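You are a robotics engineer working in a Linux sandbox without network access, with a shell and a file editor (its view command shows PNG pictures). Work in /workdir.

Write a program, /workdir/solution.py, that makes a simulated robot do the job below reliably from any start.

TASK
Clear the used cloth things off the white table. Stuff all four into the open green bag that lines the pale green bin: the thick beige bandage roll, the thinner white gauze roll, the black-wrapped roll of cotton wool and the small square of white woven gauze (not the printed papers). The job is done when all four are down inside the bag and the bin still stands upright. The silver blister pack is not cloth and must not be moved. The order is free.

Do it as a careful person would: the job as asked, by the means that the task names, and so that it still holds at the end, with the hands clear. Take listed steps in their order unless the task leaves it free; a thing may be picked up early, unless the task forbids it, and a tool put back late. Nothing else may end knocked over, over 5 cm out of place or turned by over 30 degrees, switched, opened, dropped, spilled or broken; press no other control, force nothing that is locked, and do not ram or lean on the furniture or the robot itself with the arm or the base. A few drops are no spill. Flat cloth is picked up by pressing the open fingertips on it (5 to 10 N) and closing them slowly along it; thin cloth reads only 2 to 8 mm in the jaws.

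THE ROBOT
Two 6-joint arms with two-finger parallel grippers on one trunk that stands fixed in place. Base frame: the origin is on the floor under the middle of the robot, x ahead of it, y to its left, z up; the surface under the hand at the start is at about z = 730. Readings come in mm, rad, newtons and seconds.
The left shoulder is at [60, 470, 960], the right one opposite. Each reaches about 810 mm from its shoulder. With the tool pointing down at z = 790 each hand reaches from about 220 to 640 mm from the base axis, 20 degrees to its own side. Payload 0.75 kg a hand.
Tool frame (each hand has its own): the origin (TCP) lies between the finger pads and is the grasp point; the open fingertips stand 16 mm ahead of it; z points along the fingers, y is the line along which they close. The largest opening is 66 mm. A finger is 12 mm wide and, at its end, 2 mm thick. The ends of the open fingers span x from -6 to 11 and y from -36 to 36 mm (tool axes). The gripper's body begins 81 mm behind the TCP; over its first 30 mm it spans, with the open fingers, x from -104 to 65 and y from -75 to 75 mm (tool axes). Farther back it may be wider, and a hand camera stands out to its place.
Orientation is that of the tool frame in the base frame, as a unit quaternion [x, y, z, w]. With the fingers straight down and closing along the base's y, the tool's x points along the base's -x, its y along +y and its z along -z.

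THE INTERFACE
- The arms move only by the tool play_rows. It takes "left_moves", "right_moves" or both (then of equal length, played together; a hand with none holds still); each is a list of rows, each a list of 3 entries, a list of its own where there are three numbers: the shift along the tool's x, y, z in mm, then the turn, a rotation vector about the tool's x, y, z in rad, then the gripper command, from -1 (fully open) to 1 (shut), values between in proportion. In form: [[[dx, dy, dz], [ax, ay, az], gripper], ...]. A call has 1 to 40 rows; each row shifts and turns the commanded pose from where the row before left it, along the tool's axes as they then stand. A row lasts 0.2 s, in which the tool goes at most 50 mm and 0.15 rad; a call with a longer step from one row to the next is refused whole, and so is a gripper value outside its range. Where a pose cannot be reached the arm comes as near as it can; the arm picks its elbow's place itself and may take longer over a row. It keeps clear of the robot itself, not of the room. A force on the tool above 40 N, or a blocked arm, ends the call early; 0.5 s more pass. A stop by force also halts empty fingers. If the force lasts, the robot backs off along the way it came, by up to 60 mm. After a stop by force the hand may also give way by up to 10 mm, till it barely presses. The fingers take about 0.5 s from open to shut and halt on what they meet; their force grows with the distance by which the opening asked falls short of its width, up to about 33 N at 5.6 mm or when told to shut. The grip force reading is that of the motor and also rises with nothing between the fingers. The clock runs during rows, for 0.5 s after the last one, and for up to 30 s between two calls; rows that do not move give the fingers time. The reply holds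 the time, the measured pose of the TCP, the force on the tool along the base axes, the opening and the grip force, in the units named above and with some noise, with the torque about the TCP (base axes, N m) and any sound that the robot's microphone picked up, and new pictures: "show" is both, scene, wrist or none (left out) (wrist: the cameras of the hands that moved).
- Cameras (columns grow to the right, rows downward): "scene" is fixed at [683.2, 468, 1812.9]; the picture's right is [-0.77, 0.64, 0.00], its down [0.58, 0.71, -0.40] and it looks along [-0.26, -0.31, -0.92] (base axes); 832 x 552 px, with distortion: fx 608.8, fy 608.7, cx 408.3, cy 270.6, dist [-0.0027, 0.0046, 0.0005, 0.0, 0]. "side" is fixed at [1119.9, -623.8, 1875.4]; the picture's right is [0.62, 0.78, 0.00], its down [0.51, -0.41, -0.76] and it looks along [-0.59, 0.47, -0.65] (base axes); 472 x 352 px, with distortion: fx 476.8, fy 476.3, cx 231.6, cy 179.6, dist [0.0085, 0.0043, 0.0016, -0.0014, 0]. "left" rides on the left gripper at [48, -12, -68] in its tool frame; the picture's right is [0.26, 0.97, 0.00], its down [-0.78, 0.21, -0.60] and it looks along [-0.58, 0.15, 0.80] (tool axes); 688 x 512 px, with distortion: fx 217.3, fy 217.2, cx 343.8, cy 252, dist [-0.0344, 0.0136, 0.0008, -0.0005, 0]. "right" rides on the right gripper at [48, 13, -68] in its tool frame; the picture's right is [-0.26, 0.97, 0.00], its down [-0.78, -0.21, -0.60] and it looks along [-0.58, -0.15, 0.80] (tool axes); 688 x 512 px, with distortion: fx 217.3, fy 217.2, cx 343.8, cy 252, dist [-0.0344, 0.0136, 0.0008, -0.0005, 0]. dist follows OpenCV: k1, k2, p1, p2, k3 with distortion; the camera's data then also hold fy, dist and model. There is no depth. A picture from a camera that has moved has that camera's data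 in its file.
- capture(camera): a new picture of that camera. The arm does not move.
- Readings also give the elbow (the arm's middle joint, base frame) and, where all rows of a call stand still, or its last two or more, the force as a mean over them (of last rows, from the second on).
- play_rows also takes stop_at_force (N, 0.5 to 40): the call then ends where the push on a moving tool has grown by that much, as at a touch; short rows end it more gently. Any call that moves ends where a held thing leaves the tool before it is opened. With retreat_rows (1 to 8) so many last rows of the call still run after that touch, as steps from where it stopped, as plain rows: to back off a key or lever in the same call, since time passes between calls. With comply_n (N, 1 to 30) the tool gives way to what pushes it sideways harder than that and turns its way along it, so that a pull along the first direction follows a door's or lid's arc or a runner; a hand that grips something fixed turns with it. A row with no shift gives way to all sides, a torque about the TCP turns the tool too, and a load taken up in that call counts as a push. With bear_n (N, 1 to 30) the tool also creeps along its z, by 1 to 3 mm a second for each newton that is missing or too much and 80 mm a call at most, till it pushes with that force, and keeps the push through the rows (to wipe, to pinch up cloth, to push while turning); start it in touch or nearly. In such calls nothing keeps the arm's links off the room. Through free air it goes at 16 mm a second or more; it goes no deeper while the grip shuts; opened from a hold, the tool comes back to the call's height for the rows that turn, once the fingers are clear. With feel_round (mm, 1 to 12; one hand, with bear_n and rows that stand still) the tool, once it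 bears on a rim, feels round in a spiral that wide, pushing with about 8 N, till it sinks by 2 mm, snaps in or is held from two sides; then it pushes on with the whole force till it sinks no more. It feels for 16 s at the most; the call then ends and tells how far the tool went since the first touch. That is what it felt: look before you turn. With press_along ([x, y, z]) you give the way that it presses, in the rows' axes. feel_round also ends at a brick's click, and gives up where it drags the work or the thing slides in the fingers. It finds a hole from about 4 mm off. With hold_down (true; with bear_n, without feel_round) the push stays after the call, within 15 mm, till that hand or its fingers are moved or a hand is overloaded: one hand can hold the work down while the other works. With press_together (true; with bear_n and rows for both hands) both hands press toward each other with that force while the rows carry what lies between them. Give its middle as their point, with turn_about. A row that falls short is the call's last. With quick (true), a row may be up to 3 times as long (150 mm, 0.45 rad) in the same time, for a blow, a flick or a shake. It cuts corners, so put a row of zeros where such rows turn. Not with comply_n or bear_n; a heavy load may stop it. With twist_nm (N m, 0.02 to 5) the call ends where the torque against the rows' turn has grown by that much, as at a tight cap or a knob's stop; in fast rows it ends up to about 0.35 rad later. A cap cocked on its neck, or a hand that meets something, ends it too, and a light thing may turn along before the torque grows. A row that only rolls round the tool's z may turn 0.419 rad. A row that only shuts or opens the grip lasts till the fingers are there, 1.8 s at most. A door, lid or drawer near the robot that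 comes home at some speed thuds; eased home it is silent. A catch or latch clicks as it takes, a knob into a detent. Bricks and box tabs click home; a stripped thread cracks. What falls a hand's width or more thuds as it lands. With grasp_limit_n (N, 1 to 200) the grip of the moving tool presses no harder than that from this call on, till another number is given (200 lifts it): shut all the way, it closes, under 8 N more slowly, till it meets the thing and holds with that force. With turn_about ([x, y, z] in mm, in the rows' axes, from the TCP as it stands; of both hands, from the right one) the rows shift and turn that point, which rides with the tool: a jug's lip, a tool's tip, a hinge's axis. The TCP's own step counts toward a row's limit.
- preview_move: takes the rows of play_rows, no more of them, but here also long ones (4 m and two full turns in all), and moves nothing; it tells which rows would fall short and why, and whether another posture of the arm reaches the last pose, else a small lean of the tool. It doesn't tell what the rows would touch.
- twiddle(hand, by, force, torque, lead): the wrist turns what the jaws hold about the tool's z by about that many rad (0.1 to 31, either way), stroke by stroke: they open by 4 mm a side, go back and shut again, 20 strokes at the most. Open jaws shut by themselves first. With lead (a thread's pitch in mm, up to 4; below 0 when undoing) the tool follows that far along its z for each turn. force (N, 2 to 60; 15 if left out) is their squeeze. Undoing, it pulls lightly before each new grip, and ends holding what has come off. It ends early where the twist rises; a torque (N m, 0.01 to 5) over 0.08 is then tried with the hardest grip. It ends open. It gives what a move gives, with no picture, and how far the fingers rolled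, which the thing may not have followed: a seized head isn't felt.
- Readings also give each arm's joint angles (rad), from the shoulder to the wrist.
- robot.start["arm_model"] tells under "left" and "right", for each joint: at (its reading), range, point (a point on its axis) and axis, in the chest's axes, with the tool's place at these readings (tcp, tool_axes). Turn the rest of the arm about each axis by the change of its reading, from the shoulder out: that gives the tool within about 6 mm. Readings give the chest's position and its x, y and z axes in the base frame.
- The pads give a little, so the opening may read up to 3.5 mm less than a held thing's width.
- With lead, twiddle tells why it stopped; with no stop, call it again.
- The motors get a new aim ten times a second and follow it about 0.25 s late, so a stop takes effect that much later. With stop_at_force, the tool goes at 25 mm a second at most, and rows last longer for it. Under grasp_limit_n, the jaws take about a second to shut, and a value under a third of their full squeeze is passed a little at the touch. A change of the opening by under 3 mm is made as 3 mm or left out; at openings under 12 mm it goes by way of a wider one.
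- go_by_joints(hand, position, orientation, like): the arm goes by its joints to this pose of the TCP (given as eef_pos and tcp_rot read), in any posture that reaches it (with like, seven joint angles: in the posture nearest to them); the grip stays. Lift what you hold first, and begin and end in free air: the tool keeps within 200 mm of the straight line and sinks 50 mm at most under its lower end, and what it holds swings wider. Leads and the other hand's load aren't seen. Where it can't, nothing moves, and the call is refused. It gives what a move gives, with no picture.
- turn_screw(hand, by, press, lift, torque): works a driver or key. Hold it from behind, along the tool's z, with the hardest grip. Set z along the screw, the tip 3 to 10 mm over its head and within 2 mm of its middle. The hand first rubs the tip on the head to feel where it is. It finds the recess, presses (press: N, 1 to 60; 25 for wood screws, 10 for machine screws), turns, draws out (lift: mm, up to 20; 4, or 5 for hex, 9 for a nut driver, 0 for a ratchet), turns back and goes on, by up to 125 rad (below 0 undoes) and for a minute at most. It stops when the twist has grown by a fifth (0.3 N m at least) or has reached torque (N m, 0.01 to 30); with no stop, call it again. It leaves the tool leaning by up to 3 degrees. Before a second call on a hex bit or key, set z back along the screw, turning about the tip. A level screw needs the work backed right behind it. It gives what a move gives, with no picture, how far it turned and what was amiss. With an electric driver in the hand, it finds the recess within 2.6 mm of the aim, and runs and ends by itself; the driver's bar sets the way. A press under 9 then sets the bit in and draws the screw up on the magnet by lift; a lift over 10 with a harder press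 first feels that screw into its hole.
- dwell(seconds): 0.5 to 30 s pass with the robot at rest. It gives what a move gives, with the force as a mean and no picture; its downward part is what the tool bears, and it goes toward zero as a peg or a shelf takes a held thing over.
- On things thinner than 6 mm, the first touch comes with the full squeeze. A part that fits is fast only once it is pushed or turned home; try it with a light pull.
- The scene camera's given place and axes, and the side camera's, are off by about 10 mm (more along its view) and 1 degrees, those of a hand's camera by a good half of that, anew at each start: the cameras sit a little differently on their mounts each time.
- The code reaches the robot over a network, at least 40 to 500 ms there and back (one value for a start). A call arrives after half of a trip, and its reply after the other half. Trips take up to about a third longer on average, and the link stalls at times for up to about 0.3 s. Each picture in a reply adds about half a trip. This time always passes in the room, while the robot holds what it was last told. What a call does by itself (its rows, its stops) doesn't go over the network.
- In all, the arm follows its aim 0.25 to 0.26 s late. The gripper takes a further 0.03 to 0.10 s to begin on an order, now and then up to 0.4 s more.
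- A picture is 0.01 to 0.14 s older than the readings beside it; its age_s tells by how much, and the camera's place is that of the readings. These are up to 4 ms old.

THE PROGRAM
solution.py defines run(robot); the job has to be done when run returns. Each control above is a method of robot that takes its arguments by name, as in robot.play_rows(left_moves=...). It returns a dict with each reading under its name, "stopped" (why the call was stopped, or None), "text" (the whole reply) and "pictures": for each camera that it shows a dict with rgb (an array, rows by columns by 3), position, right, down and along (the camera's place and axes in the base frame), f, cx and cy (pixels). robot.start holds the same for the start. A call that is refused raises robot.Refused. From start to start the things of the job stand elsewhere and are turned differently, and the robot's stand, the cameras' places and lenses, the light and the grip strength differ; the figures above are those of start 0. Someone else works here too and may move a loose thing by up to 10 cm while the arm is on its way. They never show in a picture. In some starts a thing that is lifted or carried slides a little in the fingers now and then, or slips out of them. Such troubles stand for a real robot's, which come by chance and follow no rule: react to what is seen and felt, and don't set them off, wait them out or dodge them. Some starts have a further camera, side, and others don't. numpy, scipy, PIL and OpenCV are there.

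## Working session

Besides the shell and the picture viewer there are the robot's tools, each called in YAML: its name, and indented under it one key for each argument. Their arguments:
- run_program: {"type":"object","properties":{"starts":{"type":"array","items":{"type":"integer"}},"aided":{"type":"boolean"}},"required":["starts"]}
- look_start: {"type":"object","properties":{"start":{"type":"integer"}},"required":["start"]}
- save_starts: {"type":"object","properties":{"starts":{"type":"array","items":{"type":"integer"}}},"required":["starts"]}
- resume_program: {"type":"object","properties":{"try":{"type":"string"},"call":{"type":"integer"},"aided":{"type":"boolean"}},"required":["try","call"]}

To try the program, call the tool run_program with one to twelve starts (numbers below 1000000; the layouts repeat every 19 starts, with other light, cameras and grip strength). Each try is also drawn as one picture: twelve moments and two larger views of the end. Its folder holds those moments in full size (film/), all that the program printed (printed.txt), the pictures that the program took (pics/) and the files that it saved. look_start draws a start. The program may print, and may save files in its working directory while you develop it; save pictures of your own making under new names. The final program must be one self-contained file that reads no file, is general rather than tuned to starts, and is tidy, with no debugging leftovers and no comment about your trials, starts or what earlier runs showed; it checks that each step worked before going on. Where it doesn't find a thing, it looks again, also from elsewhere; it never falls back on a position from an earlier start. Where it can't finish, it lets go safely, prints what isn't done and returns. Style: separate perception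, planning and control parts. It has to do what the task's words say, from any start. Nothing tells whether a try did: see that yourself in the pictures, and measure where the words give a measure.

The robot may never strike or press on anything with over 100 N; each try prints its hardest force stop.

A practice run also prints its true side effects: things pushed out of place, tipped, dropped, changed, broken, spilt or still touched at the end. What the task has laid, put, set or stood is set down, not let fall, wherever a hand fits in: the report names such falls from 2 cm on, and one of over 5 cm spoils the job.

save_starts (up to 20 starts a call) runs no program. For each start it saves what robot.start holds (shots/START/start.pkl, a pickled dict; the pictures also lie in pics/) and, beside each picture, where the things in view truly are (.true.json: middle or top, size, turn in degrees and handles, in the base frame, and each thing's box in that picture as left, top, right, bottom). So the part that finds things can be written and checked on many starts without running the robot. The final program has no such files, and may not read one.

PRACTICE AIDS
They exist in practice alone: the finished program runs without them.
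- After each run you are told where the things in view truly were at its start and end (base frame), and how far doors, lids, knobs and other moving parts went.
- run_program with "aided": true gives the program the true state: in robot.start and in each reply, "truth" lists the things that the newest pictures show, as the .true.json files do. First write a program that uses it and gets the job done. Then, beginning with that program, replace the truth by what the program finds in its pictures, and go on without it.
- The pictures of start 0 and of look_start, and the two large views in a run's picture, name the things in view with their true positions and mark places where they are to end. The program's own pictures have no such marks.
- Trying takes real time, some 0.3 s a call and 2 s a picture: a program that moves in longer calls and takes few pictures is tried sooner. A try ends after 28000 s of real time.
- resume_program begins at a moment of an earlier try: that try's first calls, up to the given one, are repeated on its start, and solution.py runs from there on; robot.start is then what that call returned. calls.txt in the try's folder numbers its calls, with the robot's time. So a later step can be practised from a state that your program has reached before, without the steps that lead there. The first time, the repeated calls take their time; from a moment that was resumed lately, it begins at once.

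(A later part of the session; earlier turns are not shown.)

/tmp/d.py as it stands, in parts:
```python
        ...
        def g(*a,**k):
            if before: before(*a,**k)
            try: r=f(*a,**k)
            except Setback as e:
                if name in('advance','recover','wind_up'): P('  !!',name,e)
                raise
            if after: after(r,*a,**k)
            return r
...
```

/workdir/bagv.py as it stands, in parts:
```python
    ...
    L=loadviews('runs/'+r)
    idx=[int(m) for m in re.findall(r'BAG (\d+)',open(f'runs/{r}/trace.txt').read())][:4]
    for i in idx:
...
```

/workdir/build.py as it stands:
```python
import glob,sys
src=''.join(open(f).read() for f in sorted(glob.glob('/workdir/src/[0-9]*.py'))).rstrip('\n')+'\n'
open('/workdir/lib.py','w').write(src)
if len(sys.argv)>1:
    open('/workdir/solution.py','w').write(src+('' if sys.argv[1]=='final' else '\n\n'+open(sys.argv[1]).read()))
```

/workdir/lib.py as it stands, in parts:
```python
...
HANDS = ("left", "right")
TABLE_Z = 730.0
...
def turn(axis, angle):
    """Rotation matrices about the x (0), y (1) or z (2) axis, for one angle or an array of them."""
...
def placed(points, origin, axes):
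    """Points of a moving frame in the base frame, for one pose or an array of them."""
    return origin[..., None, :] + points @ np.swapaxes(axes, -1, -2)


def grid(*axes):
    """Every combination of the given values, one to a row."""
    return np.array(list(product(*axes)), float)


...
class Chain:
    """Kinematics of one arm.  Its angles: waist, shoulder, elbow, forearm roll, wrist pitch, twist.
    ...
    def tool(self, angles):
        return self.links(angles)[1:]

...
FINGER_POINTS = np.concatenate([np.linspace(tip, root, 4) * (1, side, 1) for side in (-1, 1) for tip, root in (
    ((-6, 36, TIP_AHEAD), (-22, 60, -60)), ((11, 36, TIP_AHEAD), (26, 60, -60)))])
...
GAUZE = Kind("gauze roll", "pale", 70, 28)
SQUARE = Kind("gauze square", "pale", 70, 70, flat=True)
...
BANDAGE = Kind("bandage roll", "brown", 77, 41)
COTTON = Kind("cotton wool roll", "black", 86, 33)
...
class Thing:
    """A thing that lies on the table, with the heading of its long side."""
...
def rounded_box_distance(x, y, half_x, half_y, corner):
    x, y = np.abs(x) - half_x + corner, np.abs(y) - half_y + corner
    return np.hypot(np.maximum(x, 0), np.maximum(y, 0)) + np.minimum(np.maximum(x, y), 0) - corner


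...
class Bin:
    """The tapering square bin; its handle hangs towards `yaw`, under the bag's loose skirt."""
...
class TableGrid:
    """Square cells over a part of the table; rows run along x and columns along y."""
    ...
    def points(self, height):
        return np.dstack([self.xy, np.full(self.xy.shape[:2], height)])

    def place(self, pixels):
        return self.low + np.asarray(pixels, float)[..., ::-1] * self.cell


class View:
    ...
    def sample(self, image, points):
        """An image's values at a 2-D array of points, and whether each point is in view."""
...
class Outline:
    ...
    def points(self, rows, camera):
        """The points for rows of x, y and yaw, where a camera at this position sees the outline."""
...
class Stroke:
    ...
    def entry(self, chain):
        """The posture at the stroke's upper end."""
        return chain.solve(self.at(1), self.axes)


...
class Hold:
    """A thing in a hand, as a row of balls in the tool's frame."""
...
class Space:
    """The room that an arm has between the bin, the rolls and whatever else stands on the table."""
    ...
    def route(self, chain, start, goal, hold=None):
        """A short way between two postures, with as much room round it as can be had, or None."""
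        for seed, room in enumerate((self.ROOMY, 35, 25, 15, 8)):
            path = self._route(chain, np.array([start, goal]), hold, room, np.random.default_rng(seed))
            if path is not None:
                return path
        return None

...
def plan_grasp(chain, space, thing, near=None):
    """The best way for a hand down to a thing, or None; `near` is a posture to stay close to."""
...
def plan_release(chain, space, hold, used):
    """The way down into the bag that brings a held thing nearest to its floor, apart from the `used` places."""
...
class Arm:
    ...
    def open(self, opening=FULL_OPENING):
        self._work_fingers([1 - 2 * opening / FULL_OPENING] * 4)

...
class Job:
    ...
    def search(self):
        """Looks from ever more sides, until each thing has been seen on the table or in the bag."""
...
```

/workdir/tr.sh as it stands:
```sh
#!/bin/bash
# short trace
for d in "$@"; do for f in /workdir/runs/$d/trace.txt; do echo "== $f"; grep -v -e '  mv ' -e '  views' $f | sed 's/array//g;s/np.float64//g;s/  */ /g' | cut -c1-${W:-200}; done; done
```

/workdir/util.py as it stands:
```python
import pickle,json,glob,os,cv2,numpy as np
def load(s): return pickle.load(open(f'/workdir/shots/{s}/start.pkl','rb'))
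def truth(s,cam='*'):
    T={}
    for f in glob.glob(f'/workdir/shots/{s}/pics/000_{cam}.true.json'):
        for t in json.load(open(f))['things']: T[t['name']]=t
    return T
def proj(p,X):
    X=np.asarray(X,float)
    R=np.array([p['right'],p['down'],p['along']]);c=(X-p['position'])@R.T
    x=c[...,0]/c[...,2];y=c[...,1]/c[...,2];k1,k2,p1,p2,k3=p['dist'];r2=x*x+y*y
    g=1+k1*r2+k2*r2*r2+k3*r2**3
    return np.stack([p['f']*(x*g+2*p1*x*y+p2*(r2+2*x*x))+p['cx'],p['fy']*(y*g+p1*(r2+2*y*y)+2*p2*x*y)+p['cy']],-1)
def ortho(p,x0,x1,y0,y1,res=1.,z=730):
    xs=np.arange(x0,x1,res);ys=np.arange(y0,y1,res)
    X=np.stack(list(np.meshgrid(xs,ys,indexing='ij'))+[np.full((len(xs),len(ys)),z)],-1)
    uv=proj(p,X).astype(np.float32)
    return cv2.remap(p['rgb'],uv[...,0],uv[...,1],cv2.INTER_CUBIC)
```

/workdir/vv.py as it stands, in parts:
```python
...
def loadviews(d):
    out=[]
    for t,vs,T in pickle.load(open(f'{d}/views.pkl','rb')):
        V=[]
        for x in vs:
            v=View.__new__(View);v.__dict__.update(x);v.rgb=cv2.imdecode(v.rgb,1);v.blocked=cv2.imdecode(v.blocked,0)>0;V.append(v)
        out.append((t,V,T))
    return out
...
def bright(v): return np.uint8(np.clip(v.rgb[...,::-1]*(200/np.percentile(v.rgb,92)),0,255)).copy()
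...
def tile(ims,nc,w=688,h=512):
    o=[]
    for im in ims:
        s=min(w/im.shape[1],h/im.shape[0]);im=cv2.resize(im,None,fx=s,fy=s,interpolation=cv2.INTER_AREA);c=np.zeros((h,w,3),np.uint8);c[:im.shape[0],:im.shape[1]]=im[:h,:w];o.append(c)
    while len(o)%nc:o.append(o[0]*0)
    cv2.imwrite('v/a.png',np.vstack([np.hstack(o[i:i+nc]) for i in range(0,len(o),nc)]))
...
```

run_program:
  starts: [300,301,302,303,304,305]
  aided: true

```text
start 300: the program ran to its end; ended at 772 s after 266 calls; force stops 0; side effects: none; picture: runs/012_start300/film.png
truly, at the start (base frame, mm): blister pack middle [508.0, -224.0, 732.0], turned 177.0 degrees; crepe bandage middle [509.0, 80.0, 750.0]; waste bin middle [416.0, 379.0, 861.0], turned 28.0 degrees; gauze bandage middle [370.0, 80.0, 745.0]; cotton wool roll middle [500.0, -29.0, 747.0]; gauze swab middle [370.0, -40.0, 731.0], its own corners [[350.0, -85.0, 731.0], [415.0, -60.0, 731.0], [390.0, 5.0, 731.0], [325.0, -20.0, 731.0]], 100% lying open; hand gel pump bottle pump middle [362.0, -525.0, 928.0], slid to -0.0 (shut 0.0, open 13.0); lid middle [360.0, -620.0, 940.0], turned 100.0 degrees; lid middle [455.0, -490.0, 859.0], turned 80.0 degrees; bin liner middle [418.0, 380.0, 875.0]; hand gel pump bottle middle [360.0, -515.0, 818.0], turned 100.0 degrees; water bottle middle [360.0, -620.0, 836.0], turned 100.0 degrees; medicine bottle middle [455.0, -490.0, 798.0], turned 80.0 degrees; rubber stamp middle [350.0, -425.0, 769.0], turned 80.0 degrees; tumbler middle [450.0, -600.0, 776.0], turned 0.0 degrees
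truly, at the end (base frame, mm): blister pack middle [508.0, -224.0, 732.0], turned 177.0 degrees; crepe bandage middle [444.0, 409.0, 757.0]; waste bin middle [416.0, 379.0, 861.0], turned 28.0 degrees; gauze bandage middle [441.0, 450.0, 751.0]; cotton wool roll middle [456.0, 360.0, 753.0]; gauze swab middle [399.0, 358.0, 757.0], its own corners [[385.0, 350.0, 769.0], [379.0, 378.0, 767.0], [423.0, 347.0, 760.0], [406.0, 332.0, 766.0]], 26% lying open; hand gel pump bottle pump middle [362.0, -525.0, 928.0], slid to -0.0 (shut 0.0, open 13.0); lid middle [360.0, -620.0, 940.0], turned 100.0 degrees; bin liner middle [433.0, 390.0, 872.0]; lid middle [455.0, -490.0, 859.0], turned 80.0 degrees; hand gel pump bottle middle [360.0, -515.0, 818.0], turned 100.0 degrees; bin handle middle [551.0, 463.0, 891.0], turned to -0.0 degrees (shut 0.0, open 220.0); water bottle middle [360.0, -620.0, 836.0], turned 100.0 degrees; medicine bottle middle [455.0, -490.0, 798.0], turned 80.0 degrees; rubber stamp middle [350.0, -425.0, 769.0], turned 80.0 degrees; tumbler middle [450.0, -600.0, 776.0], turned 0.0 degrees
truly, parts that move: hand gel pump bottle pump slides from 0 (shut) to 13 (open) mm: -0 at the start, -0 to -0 on the way, -0 at the end; bin handle turns from 0 (shut) to 220 (open) degrees: -0 at the start, -0 to -0 on the way, -0 at the end; Monday lid turns from 0 (shut) to 125 (open) degrees: -0 at the start, -0 to -0 on the way, -0 at the end; Tuesday lid turns from 0 (shut) to 125 (open) degrees: -0 at the start, -0 to -0 on the way, -0 at the end; tweezer arm turns from 0 (shut) to 2 (open) degrees: -0 at the start, -0 to -0 on the way, -0 at the end; Wednesday lid turns from 0 (shut) to 125 (open) degrees: -0 at the start, -0 to -0 on the way, -0 at the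 end; Thursday lid turns from 0 (shut) to 125 (open) degrees: -0 at the start, -0 to -0 on the way, -0 at the end; Friday lid turns from 0 (shut) to 125 (open) degrees: -0 at the start, -0 to -0 on the way, -0 at the end
Setback: dropped on purpose.
Setback: dropped on purpose.
Setback: dropped on purpose.
Setback: dropped on purpose.
Setback: the left arm stopped: stopped in row 26 (left hand): the held thing left the tool; the commanded pose is now the.
All four things are in the bag.

start 301: the program ran to its end; ended at 485 s after 209 calls; force stops 0; side effects: none; picture: runs/012_start301/film.png
truly, at the start (base frame, mm): blister pack middle [633.0, -121.0, 732.0], turned 87.0 degrees; crepe bandage middle [559.0, 80.0, 750.0]; waste bin middle [507.0, 333.0, 861.0], turned 153.0 degrees; gauze bandage middle [420.0, 80.0, 745.0]; cotton wool roll middle [550.0, -29.0, 747.0]; gauze swab middle [420.0, -40.0, 731.0], its own corners [[400.0, -85.0, 731.0], [465.0, -60.0, 731.0], [440.0, 5.0, 731.0], [375.0, -20.0, 731.0]], 100% lying open; hand gel pump bottle pump middle [412.0, -525.0, 928.0], slid to -0.0 (shut 0.0, open 13.0); lid middle [410.0, -620.0, 940.0], turned 100.0 degrees; bin handle middle [361.0, 396.0, 891.0], turned to -0.0 degrees (shut 0.0, open 220.0); lid middle [505.0, -490.0, 859.0], turned 80.0 degrees; hand gel pump bottle middle [410.0, -515.0, 818.0], turned 100.0 degrees; bin liner middle [505.0, 334.0, 875.0]; water bottle middle [410.0, -620.0, 836.0], turned 100.0 degrees; rubber stamp middle [400.0, -425.0, 769.0], turned 80.0 degrees; medicine bottle middle [505.0, -490.0, 798.0], turned 80.0 degrees
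truly, at the end (base frame, mm): blister pack middle [633.0, -121.0, 732.0], turned 87.0 degrees; crepe bandage middle [494.0, 387.0, 754.0]; waste bin middle [507.0, 333.0, 861.0], turned 153.0 degrees; gauze bandage middle [446.0, 350.0, 750.0]; cotton wool roll middle [525.0, 328.0, 752.0]; gauze swab middle [479.0, 325.0, 738.0], its own corners [[494.0, 310.0, 735.0], [504.0, 357.0, 735.0], [445.0, 333.0, 735.0], [461.0, 296.0, 739.0]], 53% lying open; hand gel pump bottle pump middle [412.0, -525.0, 928.0], slid to -0.0 (shut 0.0, open 13.0); lid middle [410.0, -620.0, 940.0], turned 100.0 degrees; bin handle middle [361.0, 396.0, 891.0], turned to -0.0 degrees (shut 0.0, open 220.0); lid middle [505.0, -490.0, 859.0], turned 80.0 degrees; bin liner middle [498.0, 341.0, 876.0]; hand gel pump bottle middle [410.0, -515.0, 818.0], turned 100.0 degrees; water bottle middle [410.0, -620.0, 836.0], turned 100.0 degrees; rubber stamp middle [400.0, -425.0, 769.0], turned 80.0 degrees; medicine bottle middle [505.0, -490.0, 798.0], turned 80.0 degrees
truly, parts that move: hand gel pump bottle pump slides from 0 (shut) to 13 (open) mm: -0 at the start, -0 to -0 on the way, -0 at the end; bin handle turns from 0 (shut) to 220 (open) degrees: -0 at the start, -0 to -0 on the way, -0 at the end; Monday lid turns from 0 (shut) to 125 (open) degrees: -0 at the start, -0 to -0 on the way, -0 at the end; Tuesday lid turns from 0 (shut) to 125 (open) degrees: -0 at the start, -0 to -0 on the way, -0 at the end; tweezer arm turns from 0 (shut) to 2 (open) degrees: -0 at the start, -0 to -0 on the way, -0 at the end; Wednesday lid turns from 0 (shut) to 125 (open) degrees: -0 at the start, -0 to -0 on the way, -0 at the end; Thursday lid turns from 0 (shut) to 125 (open) degrees: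 -0 at the start, -0 to -0 on the way, -0 at the end; Friday lid turns from 0 (shut) to 125 (open) degrees: -0 at the start, -0 to -0 on the way, -0 at the end
Setback: dropped on purpose.
Setback: dropped on purpose.
Setback: dropped on purpose.
Setback: dropped on purpose.
All four things are in the bag.

start 302: the program ran to its end; ended at 537 s after 220 calls; force stops 0; side effects: none; picture: runs/012_start302/film.png
truly, at the start (base frame, mm): blister pack middle [556.0, -101.0, 732.0], turned 122.0 degrees; crepe bandage middle [509.0, 80.0, 750.0]; waste bin middle [474.0, 377.0, 861.0], turned 161.0 degrees; gauze bandage middle [370.0, 80.0, 745.0]; cotton wool roll middle [500.0, -29.0, 747.0]; gauze swab middle [370.0, -40.0, 731.0], its own corners [[350.0, -85.0, 731.0], [415.0, -60.0, 731.0], [390.0, 5.0, 731.0], [325.0, -20.0, 731.0]], 100% lying open; hand gel pump bottle pump middle [362.0, -525.0, 928.0], slid to -0.0 (shut 0.0, open 13.0); lid middle [360.0, -620.0, 940.0], turned 100.0 degrees; bin handle middle [320.0, 419.0, 891.0], turned to -0.0 degrees (shut 0.0, open 220.0); lid middle [455.0, -490.0, 859.0], turned 80.0 degrees; bin liner middle [472.0, 378.0, 875.0]; hand gel pump bottle middle [360.0, -515.0, 818.0], turned 100.0 degrees; water bottle middle [360.0, -620.0, 836.0], turned 100.0 degrees; medicine bottle middle [455.0, -490.0, 798.0], turned 80.0 degrees; rubber stamp middle [350.0, -425.0, 769.0], turned 80.0 degrees; tumbler middle [450.0, -600.0, 776.0], turned 0.0 degrees
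truly, at the end (base frame, mm): blister pack middle [556.0, -101.0, 732.0], turned 122.0 degrees; crepe bandage middle [428.0, 343.0, 775.0]; waste bin middle [474.0, 377.0, 861.0], turned 161.0 degrees; gauze bandage middle [484.0, 368.0, 750.0]; cotton wool roll middle [486.0, 385.0, 780.0]; gauze swab middle [408.0, 339.0, 741.0], its own corners [[410.0, 379.0, 737.0], [376.0, 350.0, 740.0], [397.0, 310.0, 750.0], [448.0, 333.0, 735.0]], 66% lying open; hand gel pump bottle pump middle [362.0, -525.0, 928.0], slid to -0.0 (shut 0.0, open 13.0); lid middle [360.0, -620.0, 940.0], turned 100.0 degrees; bin handle middle [320.0, 419.0, 891.0], turned to -0.0 degrees (shut 0.0, open 220.0); lid middle [455.0, -490.0, 859.0], turned 80.0 degrees; bin liner middle [461.0, 372.0, 877.0]; hand gel pump bottle middle [360.0, -515.0, 818.0], turned 100.0 degrees; water bottle middle [360.0, -620.0, 836.0], turned 100.0 degrees; medicine bottle middle [455.0, -490.0, 798.0], turned 80.0 degrees; rubber stamp middle [350.0, -425.0, 769.0], turned 80.0 degrees; tumbler middle [450.0, -600.0, 776.0], turned 0.0 degrees
truly, parts that move: hand gel pump bottle pump slides from 0 (shut) to 13 (open) mm: -0 at the start, -0 to -0 on the way, -0 at the end; bin handle turns from 0 (shut) to 220 (open) degrees: -0 at the start, -0 to -0 on the way, -0 at the end; Monday lid turns from 0 (shut) to 125 (open) degrees: -0 at the start, -0 to -0 on the way, -0 at the end; Tuesday lid turns from 0 (shut) to 125 (open) degrees: -0 at the start, -0 to -0 on the way, -0 at the end; tweezer arm turns from 0 (shut) to 2 (open) degrees: -0 at the start, -0 to -0 on the way, -0 at the end; Wednesday lid turns from 0 (shut) to 125 (open) degrees: -0 at the start, -0 to -0 on the way, -0 at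 the end; Thursday lid turns from 0 (shut) to 125 (open) degrees: -0 at the start, -0 to -0 on the way, -0 at the end; Friday lid turns from 0 (shut) to 125 (open) degrees: -0 at the start, -0 to -0 on the way, -0 at the end
Setback: dropped on purpose.
Setback: dropped on purpose.
Setback: dropped on purpose.
Setback: dropped on purpose.
All four things are in the bag.

start 303: the program ran to its end; ended at 958 s after 277 calls; force stops 0; side effects: gauze swab on the floor; picture: runs/012_start303/film.png
truly, at the start (base frame, mm): blister pack middle [533.0, -98.0, 732.0], turned -95.0 degrees; crepe bandage middle [559.0, 80.0, 750.0]; waste bin middle [444.0, 279.0, 861.0], turned 81.0 degrees; gauze bandage middle [420.0, 80.0, 745.0]; cotton wool roll middle [550.0, -29.0, 747.0]; gauze swab middle [420.0, -40.0, 731.0], its own corners [[400.0, -85.0, 731.0], [465.0, -60.0, 731.0], [440.0, 5.0, 731.0], [375.0, -20.0, 731.0]], 100% lying open; hand gel pump bottle pump middle [412.0, -525.0, 928.0], slid to -0.0 (shut 0.0, open 13.0); lid middle [410.0, -620.0, 940.0], turned 100.0 degrees; bin liner middle [444.0, 281.0, 875.0]; lid middle [505.0, -490.0, 859.0], turned 80.0 degrees; hand gel pump bottle middle [410.0, -515.0, 818.0], turned 100.0 degrees; water bottle middle [410.0, -620.0, 836.0], turned 100.0 degrees; bin handle middle [457.0, 438.0, 891.0], turned to -0.0 degrees (shut 0.0, open 220.0); rubber stamp middle [400.0, -425.0, 769.0], turned 80.0 degrees; medicine bottle middle [505.0, -490.0, 798.0], turned 80.0 degrees
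truly, at the end (base frame, mm): blister pack middle [533.0, -98.0, 732.0], turned -95.0 degrees; crepe bandage middle [477.0, 230.0, 773.0]; waste bin middle [444.0, 279.0, 861.0], turned 81.0 degrees; gauze bandage middle [407.0, 315.0, 750.0]; cotton wool roll middle [419.0, 253.0, 752.0]; gauze swab middle [275.0, 56.0, 8.0], its own corners [[250.0, 49.0, 5.0], [296.0, 22.0, 8.0], [288.0, 83.0, 2.0], [252.0, 80.0, 27.0]], 51% lying open; hand gel pump bottle pump middle [412.0, -525.0, 928.0], slid to -0.0 (shut 0.0, open 13.0); lid middle [410.0, -620.0, 940.0], turned 100.0 degrees; bin handle middle [457.0, 438.0, 891.0], turned to -0.0 degrees (shut 0.0, open 220.0); lid middle [505.0, -490.0, 859.0], turned 80.0 degrees; hand gel pump bottle middle [410.0, -515.0, 818.0], turned 100.0 degrees; bin liner middle [442.0, 276.0, 875.0]; water bottle middle [410.0, -620.0, 836.0], turned 100.0 degrees; rubber stamp middle [400.0, -425.0, 769.0], turned 80.0 degrees; medicine bottle middle [505.0, -490.0, 798.0], turned 80.0 degrees
truly, parts that move: hand gel pump bottle pump slides from 0 (shut) to 13 (open) mm: -0 at the start, -0 to -0 on the way, -0 at the end; bin handle turns from 0 (shut) to 220 (open) degrees: -0 at the start, -0 to -0 on the way, -0 at the end; Monday lid turns from 0 (shut) to 125 (open) degrees: -0 at the start, -0 to -0 on the way, -0 at the end; tweezer arm turns from 0 (shut) to 2 (open) degrees: -0 at the start, -0 to -0 on the way, -0 at the end; Tuesday lid turns from 0 (shut) to 125 (open) degrees: -0 at the start, -0 to -0 on the way, -0 at the end; Wednesday lid turns from 0 (shut) to 125 (open) degrees: -0 at the start, -0 to -0 on the way, -0 at the end; Thursday lid turns from 0 (shut) to 125 (open) degrees: -0 at the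 start, -0 to -0 on the way, -0 at the end; Friday lid turns from 0 (shut) to 125 (open) degrees: -0 at the start, -0 to -0 on the way, -0 at the end
Setback: dropped on purpose.
Setback: dropped on purpose.
Setback: dropped on purpose.
Setback: dropped on purpose.
Not done: gauze square not seen in the bag.

start 304: the program ran to its end; ended at 388 s after 171 calls; force stops 0; side effects: none; picture: runs/012_start304/film.png
truly, at the start (base frame, mm): blister pack middle [523.0, -186.0, 732.0], turned -150.0 degrees; crepe bandage middle [459.0, 30.0, 750.0]; waste bin middle [407.0, 331.0, 861.0], turned -47.0 degrees; gauze bandage middle [320.0, 30.0, 745.0]; cotton wool roll middle [450.0, -79.0, 747.0]; gauze swab middle [320.0, -90.0, 731.0], its own corners [[300.0, -135.0, 731.0], [365.0, -110.0, 731.0], [340.0, -45.0, 731.0], [275.0, -70.0, 731.0]], 100% lying open; hand gel pump bottle pump middle [312.0, -575.0, 928.0], slid to -0.0 (shut 0.0, open 13.0); lid middle [310.0, -670.0, 940.0], turned 100.0 degrees; lid middle [405.0, -540.0, 859.0], turned 80.0 degrees; bin liner middle [409.0, 329.0, 875.0]; hand gel pump bottle middle [310.0, -565.0, 818.0], turned 100.0 degrees; bin handle middle [523.0, 222.0, 891.0], turned to -0.0 degrees (shut 0.0, open 220.0); medicine bottle middle [405.0, -540.0, 798.0], turned 80.0 degrees; water bottle middle [310.0, -670.0, 836.0], turned 100.0 degrees; rubber stamp middle [300.0, -475.0, 769.0], turned 80.0 degrees; inspection card middle [405.0, -435.0, 730.0], its own corners [[352.0, -478.0, 730.0], [462.0, -472.0, 730.0], [458.0, -392.0, 730.0], [348.0, -398.0, 730.0]], 100% lying open
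truly, at the end (base frame, mm): blister pack middle [523.0, -186.0, 732.0], turned -150.0 degrees; crepe bandage middle [785.0, -51.0, 762.0]; waste bin middle [407.0, 331.0, 861.0], turned -47.0 degrees; gauze bandage middle [341.0, 336.0, 749.0]; cotton wool roll middle [400.0, 332.0, 751.0]; gauze swab middle [431.0, 288.0, 744.0], its own corners [[419.0, 253.0, 738.0], [405.0, 283.0, 741.0], [448.0, 315.0, 759.0], [468.0, 288.0, 742.0]], 49% lying open; hand gel pump bottle pump middle [312.0, -575.0, 928.0], slid to -0.0 (shut 0.0, open 13.0); lid middle [310.0, -670.0, 940.0], turned 100.0 degrees; lid middle [405.0, -540.0, 859.0], turned 80.0 degrees; bin liner middle [404.0, 327.0, 875.0]; hand gel pump bottle middle [310.0, -565.0, 818.0], turned 100.0 degrees; medicine bottle middle [405.0, -540.0, 798.0], turned 80.0 degrees; water bottle middle [310.0, -670.0, 836.0], turned 100.0 degrees; rubber stamp middle [300.0, -475.0, 769.0], turned 80.0 degrees; bin handle middle [523.0, 222.0, 891.0], turned to -0.0 degrees (shut 0.0, open 220.0); inspection card middle [405.0, -435.0, 730.0], its own corners [[352.0, -478.0, 730.0], [462.0, -472.0, 730.0], [458.0, -392.0, 730.0], [348.0, -398.0, 730.0]], 100% lying open
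truly, parts that move: hand gel pump bottle pump slides from 0 (shut) to 13 (open) mm: -0 at the start, -0 to -0 on the way, -0 at the end; bin handle turns from 0 (shut) to 220 (open) degrees: -0 at the start, -0 to -0 on the way, -0 at the end; Monday lid turns from 0 (shut) to 125 (open) degrees: -0 at the start, -0 to -0 on the way, -0 at the end; Tuesday lid turns from 0 (shut) to 125 (open) degrees: -0 at the start, -0 to -0 on the way, -0 at the end; tweezer arm turns from 0 (shut) to 2 (open) degrees: -0 at the start, -0 to -0 on the way, -0 at the end; Wednesday lid turns from 0 (shut) to 125 (open) degrees: -0 at the start, -0 to -0 on the way, -0 at the end; Thursday lid turns from 0 (shut) to 125 (open) degrees: -0 at the start, -0 to -0 on the way, -0 at the end; Friday lid turns from 0 (shut) to 125 (open) degrees: -0 at the start, -0 to -0 on the way, -0 at the end
Setback: dropped on purpose.
Setback: dropped on purpose.
Setback: dropped on purpose.
Setback: dropped on purpose.
Setback: no way to get at the bandage roll.
Setback: no way to get at the bandage roll.
Setback: no way to get at the bandage roll.
Setback: no way to get at the bandage roll.
Setback: no way to get at the bandage roll.
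Setback: no way to get at the bandage roll.
Setback: no way to get at the bandage roll.
Setback: no way to get at the bandage roll.
Setback: no way to get at the bandage roll.
Setback: no way to get at the bandage roll.
Setback: no way to get at the bandage roll.
Setback: no way to get at the bandage roll.
Not done: bandage roll not seen in the bag.

start 305: the program ran to its end; ended at 586 s after 203 calls; force stops 0; side effects: cotton roll on the floor; picture: runs/012_start305/film.png
truly, at the start (base frame, mm): blister pack middle [441.0, -115.0, 732.0], turned 85.0 degrees; crepe bandage middle [509.0, 80.0, 750.0]; waste bin middle [445.0, 374.0, 861.0], turned -104.0 degrees; gauze bandage middle [370.0, 80.0, 745.0]; cotton wool roll middle [500.0, -29.0, 747.0]; gauze swab middle [370.0, -40.0, 731.0], its own corners [[350.0, -85.0, 731.0], [415.0, -60.0, 731.0], [390.0, 5.0, 731.0], [325.0, -20.0, 731.0]], 100% lying open; hand gel pump bottle pump middle [362.0, -525.0, 928.0], slid to -0.0 (shut 0.0, open 13.0); lid middle [360.0, -620.0, 940.0], turned 100.0 degrees; lid middle [455.0, -490.0, 859.0], turned 80.0 degrees; bin handle middle [417.0, 217.0, 891.0], turned to -0.0 degrees (shut 0.0, open 220.0); hand gel pump bottle middle [360.0, -515.0, 818.0], turned 100.0 degrees; water bottle middle [360.0, -620.0, 836.0], turned 100.0 degrees; bin liner middle [444.0, 372.0, 875.0]; medicine bottle middle [455.0, -490.0, 798.0], turned 80.0 degrees; rubber stamp middle [350.0, -425.0, 769.0], turned 80.0 degrees; tumbler middle [450.0, -600.0, 776.0], turned 0.0 degrees
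truly, at the end (base frame, mm): blister pack middle [448.0, -136.0, 732.0], turned 102.0 degrees; crepe bandage middle [418.0, 349.0, 754.0]; waste bin middle [445.0, 374.0, 861.0], turned -104.0 degrees; gauze bandage middle [473.0, 360.0, 750.0]; cotton wool roll middle [146.0, -411.0, 18.0]; gauze swab middle [501.0, 388.0, 739.0], its own corners [[524.0, 420.0, 738.0], [471.0, 414.0, 739.0], [477.0, 361.0, 735.0], [531.0, 365.0, 751.0]], 70% lying open; hand gel pump bottle pump middle [362.0, -525.0, 928.0], slid to -0.0 (shut 0.0, open 13.0); lid middle [360.0, -620.0, 940.0], turned 100.0 degrees; lid middle [455.0, -490.0, 859.0], turned 80.0 degrees; bin liner middle [449.0, 375.0, 875.0]; hand gel pump bottle middle [360.0, -515.0, 818.0], turned 100.0 degrees; water bottle middle [360.0, -620.0, 836.0], turned 100.0 degrees; medicine bottle middle [455.0, -490.0, 798.0], turned 80.0 degrees; rubber stamp middle [350.0, -425.0, 769.0], turned 80.0 degrees; bin handle middle [417.0, 217.0, 891.0], turned to -0.0 degrees (shut 0.0, open 220.0)
truly, parts that move: hand gel pump bottle pump slides from 0 (shut) to 13 (open) mm: -0 at the start, -0 to -0 on the way, -0 at the end; bin handle turns from 0 (shut) to 220 (open) degrees: -0 at the start, -0 to -0 on the way, -0 at the end; Monday lid turns from 0 (shut) to 125 (open) degrees: -0 at the start, -0 to -0 on the way, -0 at the end; Tuesday lid turns from 0 (shut) to 125 (open) degrees: -0 at the start, -0 to -0 on the way, -0 at the end; tweezer arm turns from 0 (shut) to 2 (open) degrees: -0 at the start, -0 to -0 on the way, -0 at the end; Wednesday lid turns from 0 (shut) to 125 (open) degrees: -0 at the start, -0 to -0 on the way, -0 at the end; Thursday lid turns from 0 (shut) to 125 (open) degrees: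 -0 at the start, -0 to -0 on the way, -0 at the end; Friday lid turns from 0 (shut) to 125 (open) degrees: -0 at the start, -0 to -0 on the way, -0 at the end
Setback: dropped on purpose.
Setback: dropped on purpose.
Setback: dropped on purpose.
Setback: dropped on purpose.
Not done: cotton wool roll not seen in the bag.
```

```bash
cd /workdir && for s in 300 301 302 303 304 305; do W=190 ./tr.sh 012_start$s | grep -e == -e DROP -e '##' -e PICK -e GRIP -e 'LAY' -e '!!' | grep -v purpose | uniq -f1 | awk '{printf "%s ;", substr($0,1,150)} /DROP|==|##/{print ""}'; echo; done | sed 's/cost/c/g;s/ off \[[^]]*\]//g' | cut -c1-330
```

```text
== /workdir/runs/012_start300/trace.txt ;
 18.0 PICK left gauze square c 0.2 ; 62.2 GRIP op 2.6 ; 79.0 DROP gauze square from [ 418.8 95.6 1010.4] to [430.0, 97.0, 736.0] ;
 87.3 PICK left gauze roll c 0.3 ; 111.5 GRIP op 21.1 ; 126.6 DROP gauze roll from [ 422.4 146.7 1038.6] to [412.0, 110.0, 746.0] ;
 190.6 PICK left bandage roll c 0.5 ; 229.0 GRIP op 35.2 ; 243.6 DROP bandage roll from [464.7 79.9 893.5] to [472.0, 83.0, 751.0] ;
 307.4 PICK left bandage roll c 0.2 ; 345.4 GRIP op 34.6 ; 385.8 PICK left gauze roll c 0.4 ; 411.7 GRIP op 21.1 ; 452.8 PICK left cotton wool roll c 1.7 ; 479.8 GRIP op 25.3 ; 494.1 DROP cotton wool roll from [444.4 4.2 858.3] to [452.0, 1.0, 747.0] ;
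 511.2 PICK left gauze square c 0.2 ; 543.2 ## stop stopped in row 26 (left hand): the held thing left the tool; the commanded pose is now the measured one [436.4 75.4 746.3] [-9.9 12.3 0 ;
 543.2 !! advance the left arm stopped: stopped in row 26 (left hand): the held thing left the tool; the commanded pose is now the ; 556.2 PICK left cotton wool roll c 0.7 ; 581.5 GRIP op 25.3 ; 624.6 PICK left gauze square c 0.4 ; 655.0 GRIP op 2.6 ;
== /workdir/runs/012_start301/trace.txt ;
 16.6 PICK left gauze roll c 0.3 ; 45.6 GRIP op 21.2 ; 60.2 DROP gauze roll from [436. 79.1 924.9] to [432.0, 86.0, 745.0] ;
 66.7 PICK left gauze square c 0.4 ; 95.9 GRIP op 2.4 ; 108.6 DROP gauze square from [403.9 -9.6 844.3] to [402.0, -14.0, 735.0] ;
 115.6 PICK left bandage roll c 0.9 ; 138.6 GRIP op 35.2 ; 154.0 DROP bandage roll from [515.5 72.2 948. ] to [584.0, 77.0, 750.0] ;
 161.4 PICK left gauze square c 0.2 ; 188.5 GRIP op 2.4 ; 223.8 PICK left gauze roll c 0.3 ; 247.5 GRIP op 21.2 ; 286.1 PICK left bandage roll c 1.3 ; 310.4 GRIP op 35.6 ; 355.2 PICK left cotton wool roll c 2.8 ; 381.5 GRIP op 26.4 ; 395.4 DROP cotton wool roll from [515.4 48.4 974.7] to [499.0, 47.0, 748.0] ;
 402.7 PICK left cotton wool roll c 0.5 ; 424.9 GRIP op 24.8 ;
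== /workdir/runs/012_start302/trace.txt ;
 17.8 PICK left gauze square c 0.1 ; 55.3 GRIP op 2.4 ; 68.8 DROP gauze square from [369.5 -12.7 862.5] to [369.0, -14.0, 735.0] ;
 75.5 PICK left bandage roll c 0.2 ; 97.7 GRIP op 34.5 ; 111.0 DROP bandage roll from [481.3 86.5 877.4] to [460.0, 73.0, 750.0] ;
 118.3 PICK left gauze roll c 0.7 ; 140.8 GRIP op 21.3 ; 155.5 DROP gauze roll from [381.6 80.2 911.9] to [395.0, 107.0, 745.0] ;
 162.2 PICK left gauze square c 0.0 ; 191.3 GRIP op 2.4 ; 230.1 PICK left bandage roll c 0.1 ; 254.8 GRIP op 34.5 ; 292.8 PICK left cotton wool roll c 1.3 ; 315.9 GRIP op 24.6 ; 329.6 DROP cotton wool roll from [443.7 0.5 864. ] to [455.0, -23.0, 748.0] ;
 338.7 PICK left gauze roll c 0.3 ; 359.5 GRIP op 21.0 ; 400.8 PICK left cotton wool roll c 0.8 ; 424.4 GRIP op 24.0 ;
== /workdir/runs/012_start303/trace.txt ;
 18.1 PICK left gauze square c 0.6 ; 54.7 GRIP op 2.8 ; 72.2 DROP gauze square from [ 367. 80.8 1113.5] to [275.0, 56.0, 8.0] ;
 139.8 PICK left gauze roll c 2.5 ; 180.5 GRIP op 22.4 ; 199.1 DROP gauze roll from [383.8 61.8 988.4] to [413.0, 107.0, 745.0] ;
 264.7 PICK right cotton wool roll c 1.0 ; 302.1 GRIP op 25.6 ; 307.5 LAY ; 316.8 DROP cotton wool roll from [393.3 -34.5 851.7] to [414.0, -38.0, 747.0] ;
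 394.4 PICK left cotton wool roll c 0.4 ; 435.8 GRIP op 24.8 ; 477.0 PICK left gauze roll c 3.1 ; 506.0 GRIP op 19.4 ; 559.9 PICK left bandage roll c 5.8 ; 596.1 GRIP op 34.2 ; 615.5 DROP bandage roll from [ 496.1 155.3 1120.7] to [542.0, -3.0, 754.0] ;
 674.0 PICK right bandage roll c 0.8 ; 700.9 GRIP op 32.0 ; 706.5 LAY ; 786.6 PICK left bandage roll c 0.6 ; 824.0 GRIP op 31.8 ;
== /workdir/runs/012_start304/trace.txt ;
 18.1 PICK left gauze roll c 0.3 ; 47.6 GRIP op 22.0 ; 63.9 DROP gauze roll from [ 377.2 202.5 1099.3] to [361.0, 341.0, 749.0] ;
 71.0 PICK left gauze square c 0.3 ; 98.9 GRIP op 2.5 ; 115.9 DROP gauze square from [ 369.9 237.5 1119.4] to [436.0, 293.0, 746.0] ;
 131.5 PICK left bandage roll c 0.6 ; 158.4 GRIP op 36.0 ; 177.7 DROP bandage roll from [ 452. 207.2 1096.1] to [785.0, -51.0, 762.0] ;
 184.5 PICK left cotton wool roll c 2.1 ; 209.4 GRIP op 26.0 ; 228.0 DROP cotton wool roll from [ 421.1 96.9 1084.7] to [475.0, 19.0, 747.0] ;
 234.3 PICK left cotton wool roll c 1.9 ; 256.7 GRIP op 26.3 ; 297.1 !! advance no way to get at the bandage roll ;
== /workdir/runs/012_start305/trace.txt ;
 19.0 PICK left gauze square c 0.2 ; 59.2 GRIP op 2.6 ; 75.0 DROP gauze square from [384.4 0.6 884.4] to [384.0, 6.0, 736.0] ;
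 83.1 PICK left gauze roll c 0.3 ; 108.6 GRIP op 21.1 ; 124.2 DROP gauze roll from [382.9 75.8 879.9] to [378.0, 90.0, 745.0] ;
 132.2 PICK left bandage roll c 0.6 ; 158.3 GRIP op 35.2 ; 173.9 DROP bandage roll from [489. 103.3 960.1] to [480.0, 113.0, 750.0] ;
 182.9 PICK left gauze square c 0.2 ; 216.1 GRIP op 2.2 ; 258.2 PICK left gauze roll c 0.3 ; 288.6 GRIP op 21.1 ; 330.6 PICK left cotton wool roll c 1.6 ; 358.6 GRIP op 25.3 ; 376.6 DROP cotton wool roll from [ 429. 153.8 1119.4] to [146.0, -411.0, 18.0] ;
 431.7 PICK left bandage roll c 1.7 ; 465.5 GRIP op 35.5 ;
```

```bash
cd /workdir && export OMP_NUM_THREADS=1; cat t9.py | head -40; ls shots | tr '\n' ' '; python3 - <<'E'
import json,glob
f=sorted(glob.glob('/workdir/shots/11/**/*scene*.true.json',recursive=True))[0]
d=json.load(open(f));d=d if isinstance(d,list) else d.get('things',d)
for t in d:
    if 'blister' in t['name'] or 'cotton' in t['name']: print(t)
E
```

```text
from lib import *
from util import load,truth
import time,sys
np.set_printoptions(suppress=True,precision=0,linewidth=200)
NAMES={'gauze swab':(SQUARE,21),'gauze bandage':(GAUZE,91),'crepe bandage':(BANDAGE,17),'cotton wool roll':(COTTON,1)}
R=Space._route;used=[]
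def _r(s,c,e,h,room,rnd): used.append(room);return R(s,c,e,h,room,rnd)
Space._route=_r
for s in map(int,sys.argv[1:]):
    st=load(s);T=truth(s);ch={h:Chain(h,st) for h in HANDS};c=ch['left']
    th=[Thing(k,np.array(T[n]['centre'][:2]),np.radians(y)) for n,(k,y) in NAMES.items()]
    B=Bin(np.array(T['waste bin']['centre'][:2]),np.radians(T['waste bin']['yaw']));out=[]
    for i,x in enumerate(th):
        sp=Space(B,th[i:i+1]);k=plan_grasp(c,sp,x)
        if k is None: out.append('none');continue
        h=Hold('left',x,k);r=plan_release(c,sp,h,[]);t=time.process_time()
        p=sp.route(c,k.entry(c),r.entry(c),h)
        out.append('%s %.1f z%.0f %s room %d clear %.0f t%.1f'%(x.kind.name[:3],k.cost,r.tcp[2]-(h.radius-(h.points@r.axes[2]).min())-736,None if p is None else len(p),used[-1],-1 if p is None else sp.bin_clearance(c,p,h).min(),time.process_time()-t))
    print(s,' | '.join(out))
0 1 10 11 12 13 14 15 16 17 18 2 3 4 5 6 7 8 9 {'name': 'blister pack', 'centre': [440.0, -34.0, 732.0], 'size': [64.0, 59.0, 4.0], 'yaw': 13.0, 'tilt': 0, 'foot_top_z': [730.0, 734.0], 'box': [365, 332, 416, 372]}
{'name': 'cotton wool roll', 'centre': [500.0, 21.0, 747.0], 'corners': [[550.0, 33.0, 749.0], [449.0, 32.0, 743.0], [450.0, 7.0, 749.0], [545.0, 4.0, 745.0]], 'top_z': 762.0, 'box': [320, 308, 365, 361]}
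```

```bash
cd /workdir && export OMP_NUM_THREADS=1; python3 build.py; cat > t15.py <<'E'
from lib import *
from util import load,truth
import time,sys
np.set_printoptions(suppress=True,precision=0,linewidth=200)
NAMES={'gauze swab':(SQUARE,21),'gauze bandage':(GAUZE,91),'crepe bandage':(BANDAGE,17),'cotton wool roll':(COTTON,1)}
for s in range(19):
    st=load(s);T=truth(s);ch={h:Chain(h,st) for h in HANDS};c=ch['left']
    th=[Thing(k,np.array(T[n]['centre'][:2]),np.radians(y)) for n,(k,y) in NAMES.items()]
    B=Bin(np.array(T['waste bin']['centre'][:2]),np.radians(T['waste bin']['yaw']));out=[];bl=T['blister pack']
    def bd(P):
        l=(P-bl['centre'])@turn(2,np.radians(bl['yaw']));return rounded_box_distance(l[:,0],l[:,1],32,29.5,1)
    for i,x in enumerate(th):
        if i in(1,2): continue
        sp=Space(B,th[i:i+1]);k=plan_grasp(c,sp,x)
        if k is None: out.append('none');continue
        P=placed(FINGER_POINTS,k.tcp,k.axes);P=P[P[:,2]<745]
        if x.kind.flat: P=placed(grid((-6,11),(-25,25),[16]),k.tcp,k.axes)
        h=Hold('left',x,k);r=plan_release(c,sp,h,[]);p=sp.route(c,k.entry(c),r.entry(c),h);tc=c.tool(p)[0]
        out.append('%s c%.1f dist %.0f z%.0f minx %.0f'%(x.kind.name[:3],k.cost,bd(P).min(),P[:,2].min(),tc[:,0].min()-th[0].place[0]))
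    print(s,bl['centre'],th[0].place,' | '.join(out))
E
python3 t15.py
```

```text
0 [523.0, -186.0, 732.0] [320. -90.] gau c0.3 dist 162 z731 minx -13 | cot c2.2 dist 76 z737 minx 69
1 [441.0, -115.0, 732.0] [370. -40.] gau c0.1 dist 50 z731 minx -10 | cot c1.5 dist 26 z737 minx 70
2 [447.0, -91.0, 732.0] [370. -40.] gau c0.1 dist 34 z731 minx -11 | cot c1.5 dist 10 z737 minx 52
3 [465.0, -138.0, 732.0] [320. -90.] gau c0.3 dist 91 z731 minx -17 | cot c2.9 dist 4 z737 minx 55
4 [623.0, -149.0, 732.0] [370. -40.] gau c0.1 dist 214 z731 minx -11 | cot c1.5 dist 116 z737 minx 68
5 [412.0, -93.0, 732.0] [320. -40.] gau c0.0 dist 55 z731 minx -4 | cot c0.8 dist 9 z737 minx 79
6 [572.0, -146.0, 732.0] [420. -40.] gau c0.4 dist 128 z731 minx -20 | cot c3.0 dist 50 z737 minx 57
7 [500.0, -115.0, 732.0] [420. -40.] gau c0.4 dist 66 z731 minx -19 | cot c3.0 dist 23 z737 minx 54
8 [533.0, -109.0, 732.0] [370. -40.] gau c0.1 dist 114 z731 minx -11 | cot c1.6 dist 28 z737 minx 45
9 [514.0, -119.0, 732.0] [370. -40.] gau c0.1 dist 111 z731 minx -11 | cot c1.5 dist 16 z737 minx 59
10 [492.0, -164.0, 732.0] [370. -40.] gau c0.2 dist 127 z731 minx -14 | cot c2.4 dist 56 z737 minx 54
11 [440.0, -34.0, 732.0] [370.  10.] gau c0.0 dist 30 z731 minx -1 | cot c0.7 dist 26 z737 minx 51
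12 [450.0, -98.0, 732.0] [370. -40.] gau c0.1 dist 48 z731 minx -10 | cot c1.5 dist 15 z737 minx 69
13 [421.0, -130.0, 732.0] [370. -40.] gau c0.2 dist 56 z731 minx -12 | cot c2.4 dist 46 z737 minx 16
14 [511.0, -129.0, 732.0] [370. -40.] gau c0.2 dist 123 z731 minx -19 | cot c2.5 dist 31 z737 minx 47
15 [508.0, -224.0, 732.0] [370. -40.] gau c0.1 dist 179 z731 minx -11 | cot c1.5 dist 128 z737 minx 56
16 [633.0, -121.0, 732.0] [420. -40.] gau c0.4 dist 170 z731 minx -20 | cot c3.0 dist 81 z737 minx 58
17 [556.0, -101.0, 732.0] [370. -40.] gau c0.1 dist 131 z731 minx -11 | cot c1.5 dist 35 z737 minx 70
18 [533.0, -98.0, 732.0] [420. -40.] gau c0.5 dist 79 z731 minx -36 | cot c4.3 dist -1 z737 minx 19
```

```bash
cd /workdir && grep -h GRIP runs/0{09,10,11,12}_*/trace.txt | sed 's/shifted.*//' | tr -d '[]' | awk '{if($4<5) a=a" "$8; else b=b" "$8} END{print "pinch z:",a; print "roll z:",b}'; export OMP_NUM_THREADS=1; grep -n -e PICK -e 'found' runs/012_start303/trace.txt | sed -n 10,24p | cut -c1-200; ./tr.sh 011_start202 | grep -A3 'PICK left cotton'; ./tr.sh 009_start22 | grep -A3 'PICK .* cotton'
```

```text
pinch z:  -1.4 -0.2 -1.8 0.1 -0.5 -0.9 -0.1 -2.3 -0. -1.7 -1.8 -0.8 -1.7 -1.2 0.7 -0.1 -1.9 -1.8 -1.4 -1.8 1.2 -1.3 -2. -2.4 -2.2 -1.2 -0.5 -0.7 -1.4
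roll z:  -1.3 -1.5 -3. 1.7 2.5 -2.5 -0.9 -1.3 1.6 -0.1 -1.9 1.3 -1. -1.6 -1. 1.7 1.4 0.4 -0.7 -0.1 0.4 -0.8 2. 1.1 -0.1 1.8 0.8 1.5 -3. -1.1 -0.9 -0.3 -3. -0. 0.5 2.2 -1. -0.1 0.3 1.2 2.2 -6.4 0.8 1. 0.4 -3.7 1.8 -2.2 -0.9 1. -3.5 -0. 0.2 -5.6 -0.3 -0.1 -0.7 0.4 0.1 -3.6 0.6 -1.7 0.6 2.8 1.5 2.1 -0.1 0.9 1. 0.1 -3.8 1.3 -0.6 0.1 1.7 -0.8 1.1 -2.9 1. 0.5 -3. 1.3 -0.6 -3. -0.9 0.6 2. -0.4 -1.3 -0.5 -1.9 1.1 0.6
60: 139.8   found 11 bandage [559.5  75.4] 197 s0.95 e[ 0.5 -4.6] | cotton  [549.  -33.9] 181 s0.88 e[-1.  -4.9] | gauze r [418.4  76.1] 89 s0.84 e[-1.6 -3.9]
63: 139.8 PICK left gauze roll cost 2.5
67: 163.4   found 12 gauze r [414.9  74. ] 85 s0.72 e[-5.1 -6. ] | gauze sF [434.8  55.8] -11 s0.56 e[159.8  -0.2]
72: 169.1   found 13 gauze r [412.9  78.2] 89 s0.87 e[-7.1 -1.8]
89: 206.5   found 14 gauze r [409.6 104.1] 103 s0.89 e[-3.4 -2.9] | bandage [557.9  77.5] 196 s0.86 e[-1.1 -2.5] | cotton  [546.9 -30.9] 183 s0.77 e[-3.1 -1.9]
94: 214.0   found 15 bandage [558.   77.4] 16 s0.91 e[-1.  -2.6] | gauze r [409.5 104.2] 103 s0.88 e[-3.5 -2.8] | cotton  [546.7 -32.7] 181 s0.84 e[-3.3 -3.7]
99: 223.2   found 16 bandage [558.1  77. ] 16 s0.93 e[-0.9 -3. ] | cotton  [547.4 -32.6] 181 s0.88 e[-2.6 -3.6] | gauze r [409.6 104. ] 103 s0.87 e[-3.4 -3. ]
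104: 235.2   found 17 bandage [559.   77.3] 196 s0.95 e[ 0.  -2.7] | gauze r [410.5 104. ] 103 s0.87 e[-2.5 -3. ] | cotton  [548.1 -32.5] 181 s0.85 e[-1.9 -3.5]
110: 252.4   found 18 bandage [558.9  77.1] 196 s0.96 e[-0.1 -2.9] | cotton  [547.7 -32.6] 1 s0.87 e[-2.3 -3.6] | gauze r [410.4 104.2] 103 s0.86 e[-2.6 -2.8]
115: 264.7   found 19 bandage [558.5  76.7] 196 s0.96 e[-0.5 -3.3] | cotton  [547.6 -32.8] 181 s0.89 e[-2.4 -3.8] | gauze r [410.6 103.8] 102 s0.86 e[-2.4 -3.2]
118: 264.7 PICK right cotton wool roll cost 1.0
121: 284.9   found 20 cotton  [541.5 -29.5] -0 s0.85 e[-8.5 -0.5]
126: 290.7   found 21 cotton  [545.2 -30.6] 181 s0.86 e[-4.8 -1.6]
144: 333.4   found 22 bandage [556.8  77.7] 197 s0.89 e[-2.2 -2.3] | gauze r [410.3 104.5] 103 s0.88 e[-2.7 -2.5] | cotton  [412.4 -38.2] 155 s0.69 e[-1.6 -0.2]
149: 341.2   found 23 bandage [558.   76.9] 197 s0.92 e[-1.  -3.1] | gauze r [410.2 104. ] 102 s0.87 e[-2.8 -3. ] | cotton  [413.1 -39.1] 156 s0.69 e[-0.9 -1.1]
 213.1 PICK left cotton wool roll cost 1.4
 223.9 found 16 cotton [499.6 -27. ] 182 s0.88
 223.9 lined [493.5 -26.8 754.9] cost 1.5 lean 34 tilt 2 clear 68
 228.9 found 17 cotton [499.4 -26.6] 181 s0.86
 145.9 PICK right cotton wool roll cost 0.0
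 155.9 found cotton [450.5 -75.1] 181 s0.88 e[0.5 3.9]
 155.9 lined [450.7 -75.1 753.1] cost 0.1 lean 0 tilt 0 clear 92
 160.6 found cotton [450.9 -74.2] 181 s0.88 e[0.9 4.8]
--
 206.0 PICK left cotton wool roll cost 1.9
 212.3 found cotton [316.2 -90.4] 53 s0.87 e[-0.8 1.6]
 212.3 lined [317.9 -86.4 757.4] cost 1.6 lean 8 tilt 6 clear 36
 217.2 found cotton [315.4 -90.9] 55 s0.82 e[-1.6 1.1]
```

```bash
cd /workdir && export OMP_NUM_THREADS=1; cat > t16.py <<'E'
from vv import *
import sys,re
ims=[]
for r in sys.argv[1:]:
    L=loadviews('runs/'+r);txt=open(f'runs/{r}/trace.txt').read()
    m=re.search(r'PICK \w+ cotton.*?views (\d+).*?found[^\n]*cotton +\[ *([-\d.]+) +([-\d.]+)',txt,re.S)
    i=int(m[1]);c=np.array([float(m[2]),float(m[3])]);g=TableGrid(c-(150,170),c+(130,110),1.0)
    for v in (L[2][1][0],L[3][1][0],L[i][1][0],L[0][1][[x.camera for x in L[0][1]].index('scene')]):
        im,seen=v.sample(bright(v),g.points(TABLE_Z+2));im[~seen]//=3;ims.append(im)
tile(ims,8,200,200)
E
python3 t16.py 009_start22 009_start56 011_start202 011_start201 011_start102 011_start203 012_start303 012_start305 011_start101 011_start204
```

```text
Traceback (most recent call last):
  File "/workdir/t16.py", line 9, in <module>
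    im,seen=v.sample(bright(v),g.points(TABLE_Z+2));im[~seen]//=3;ims.append(im)
            ~~~~~~~~^^^^^^^^^^^^^^^^^^^^^^^^^^^^^^^
  File "/workdir/lib.py", line 329, in sample
    return (cv2.remap(image, column, row, cv2.INTER_LINEAR, borderMode=cv2.BORDER_REPLICATE),
            ~~~~~~~~~^^^^^^^^^^^^^^^^^^^^^^^^^^^^^^^^^^^^^^^^^^^^^^^^^^^^^^^^^^^^^^^^^^^^^^^
cv2.error: OpenCV(4.12.0) /io/opencv/modules/imgproc/src/imgwarp.cpp:1713: error: (-215:Assertion failed) dst.cols < SHRT_MAX && dst.rows < SHRT_MAX && src.cols < SHRT_MAX && src.rows < SHRT_MAX in function 'remap'
```

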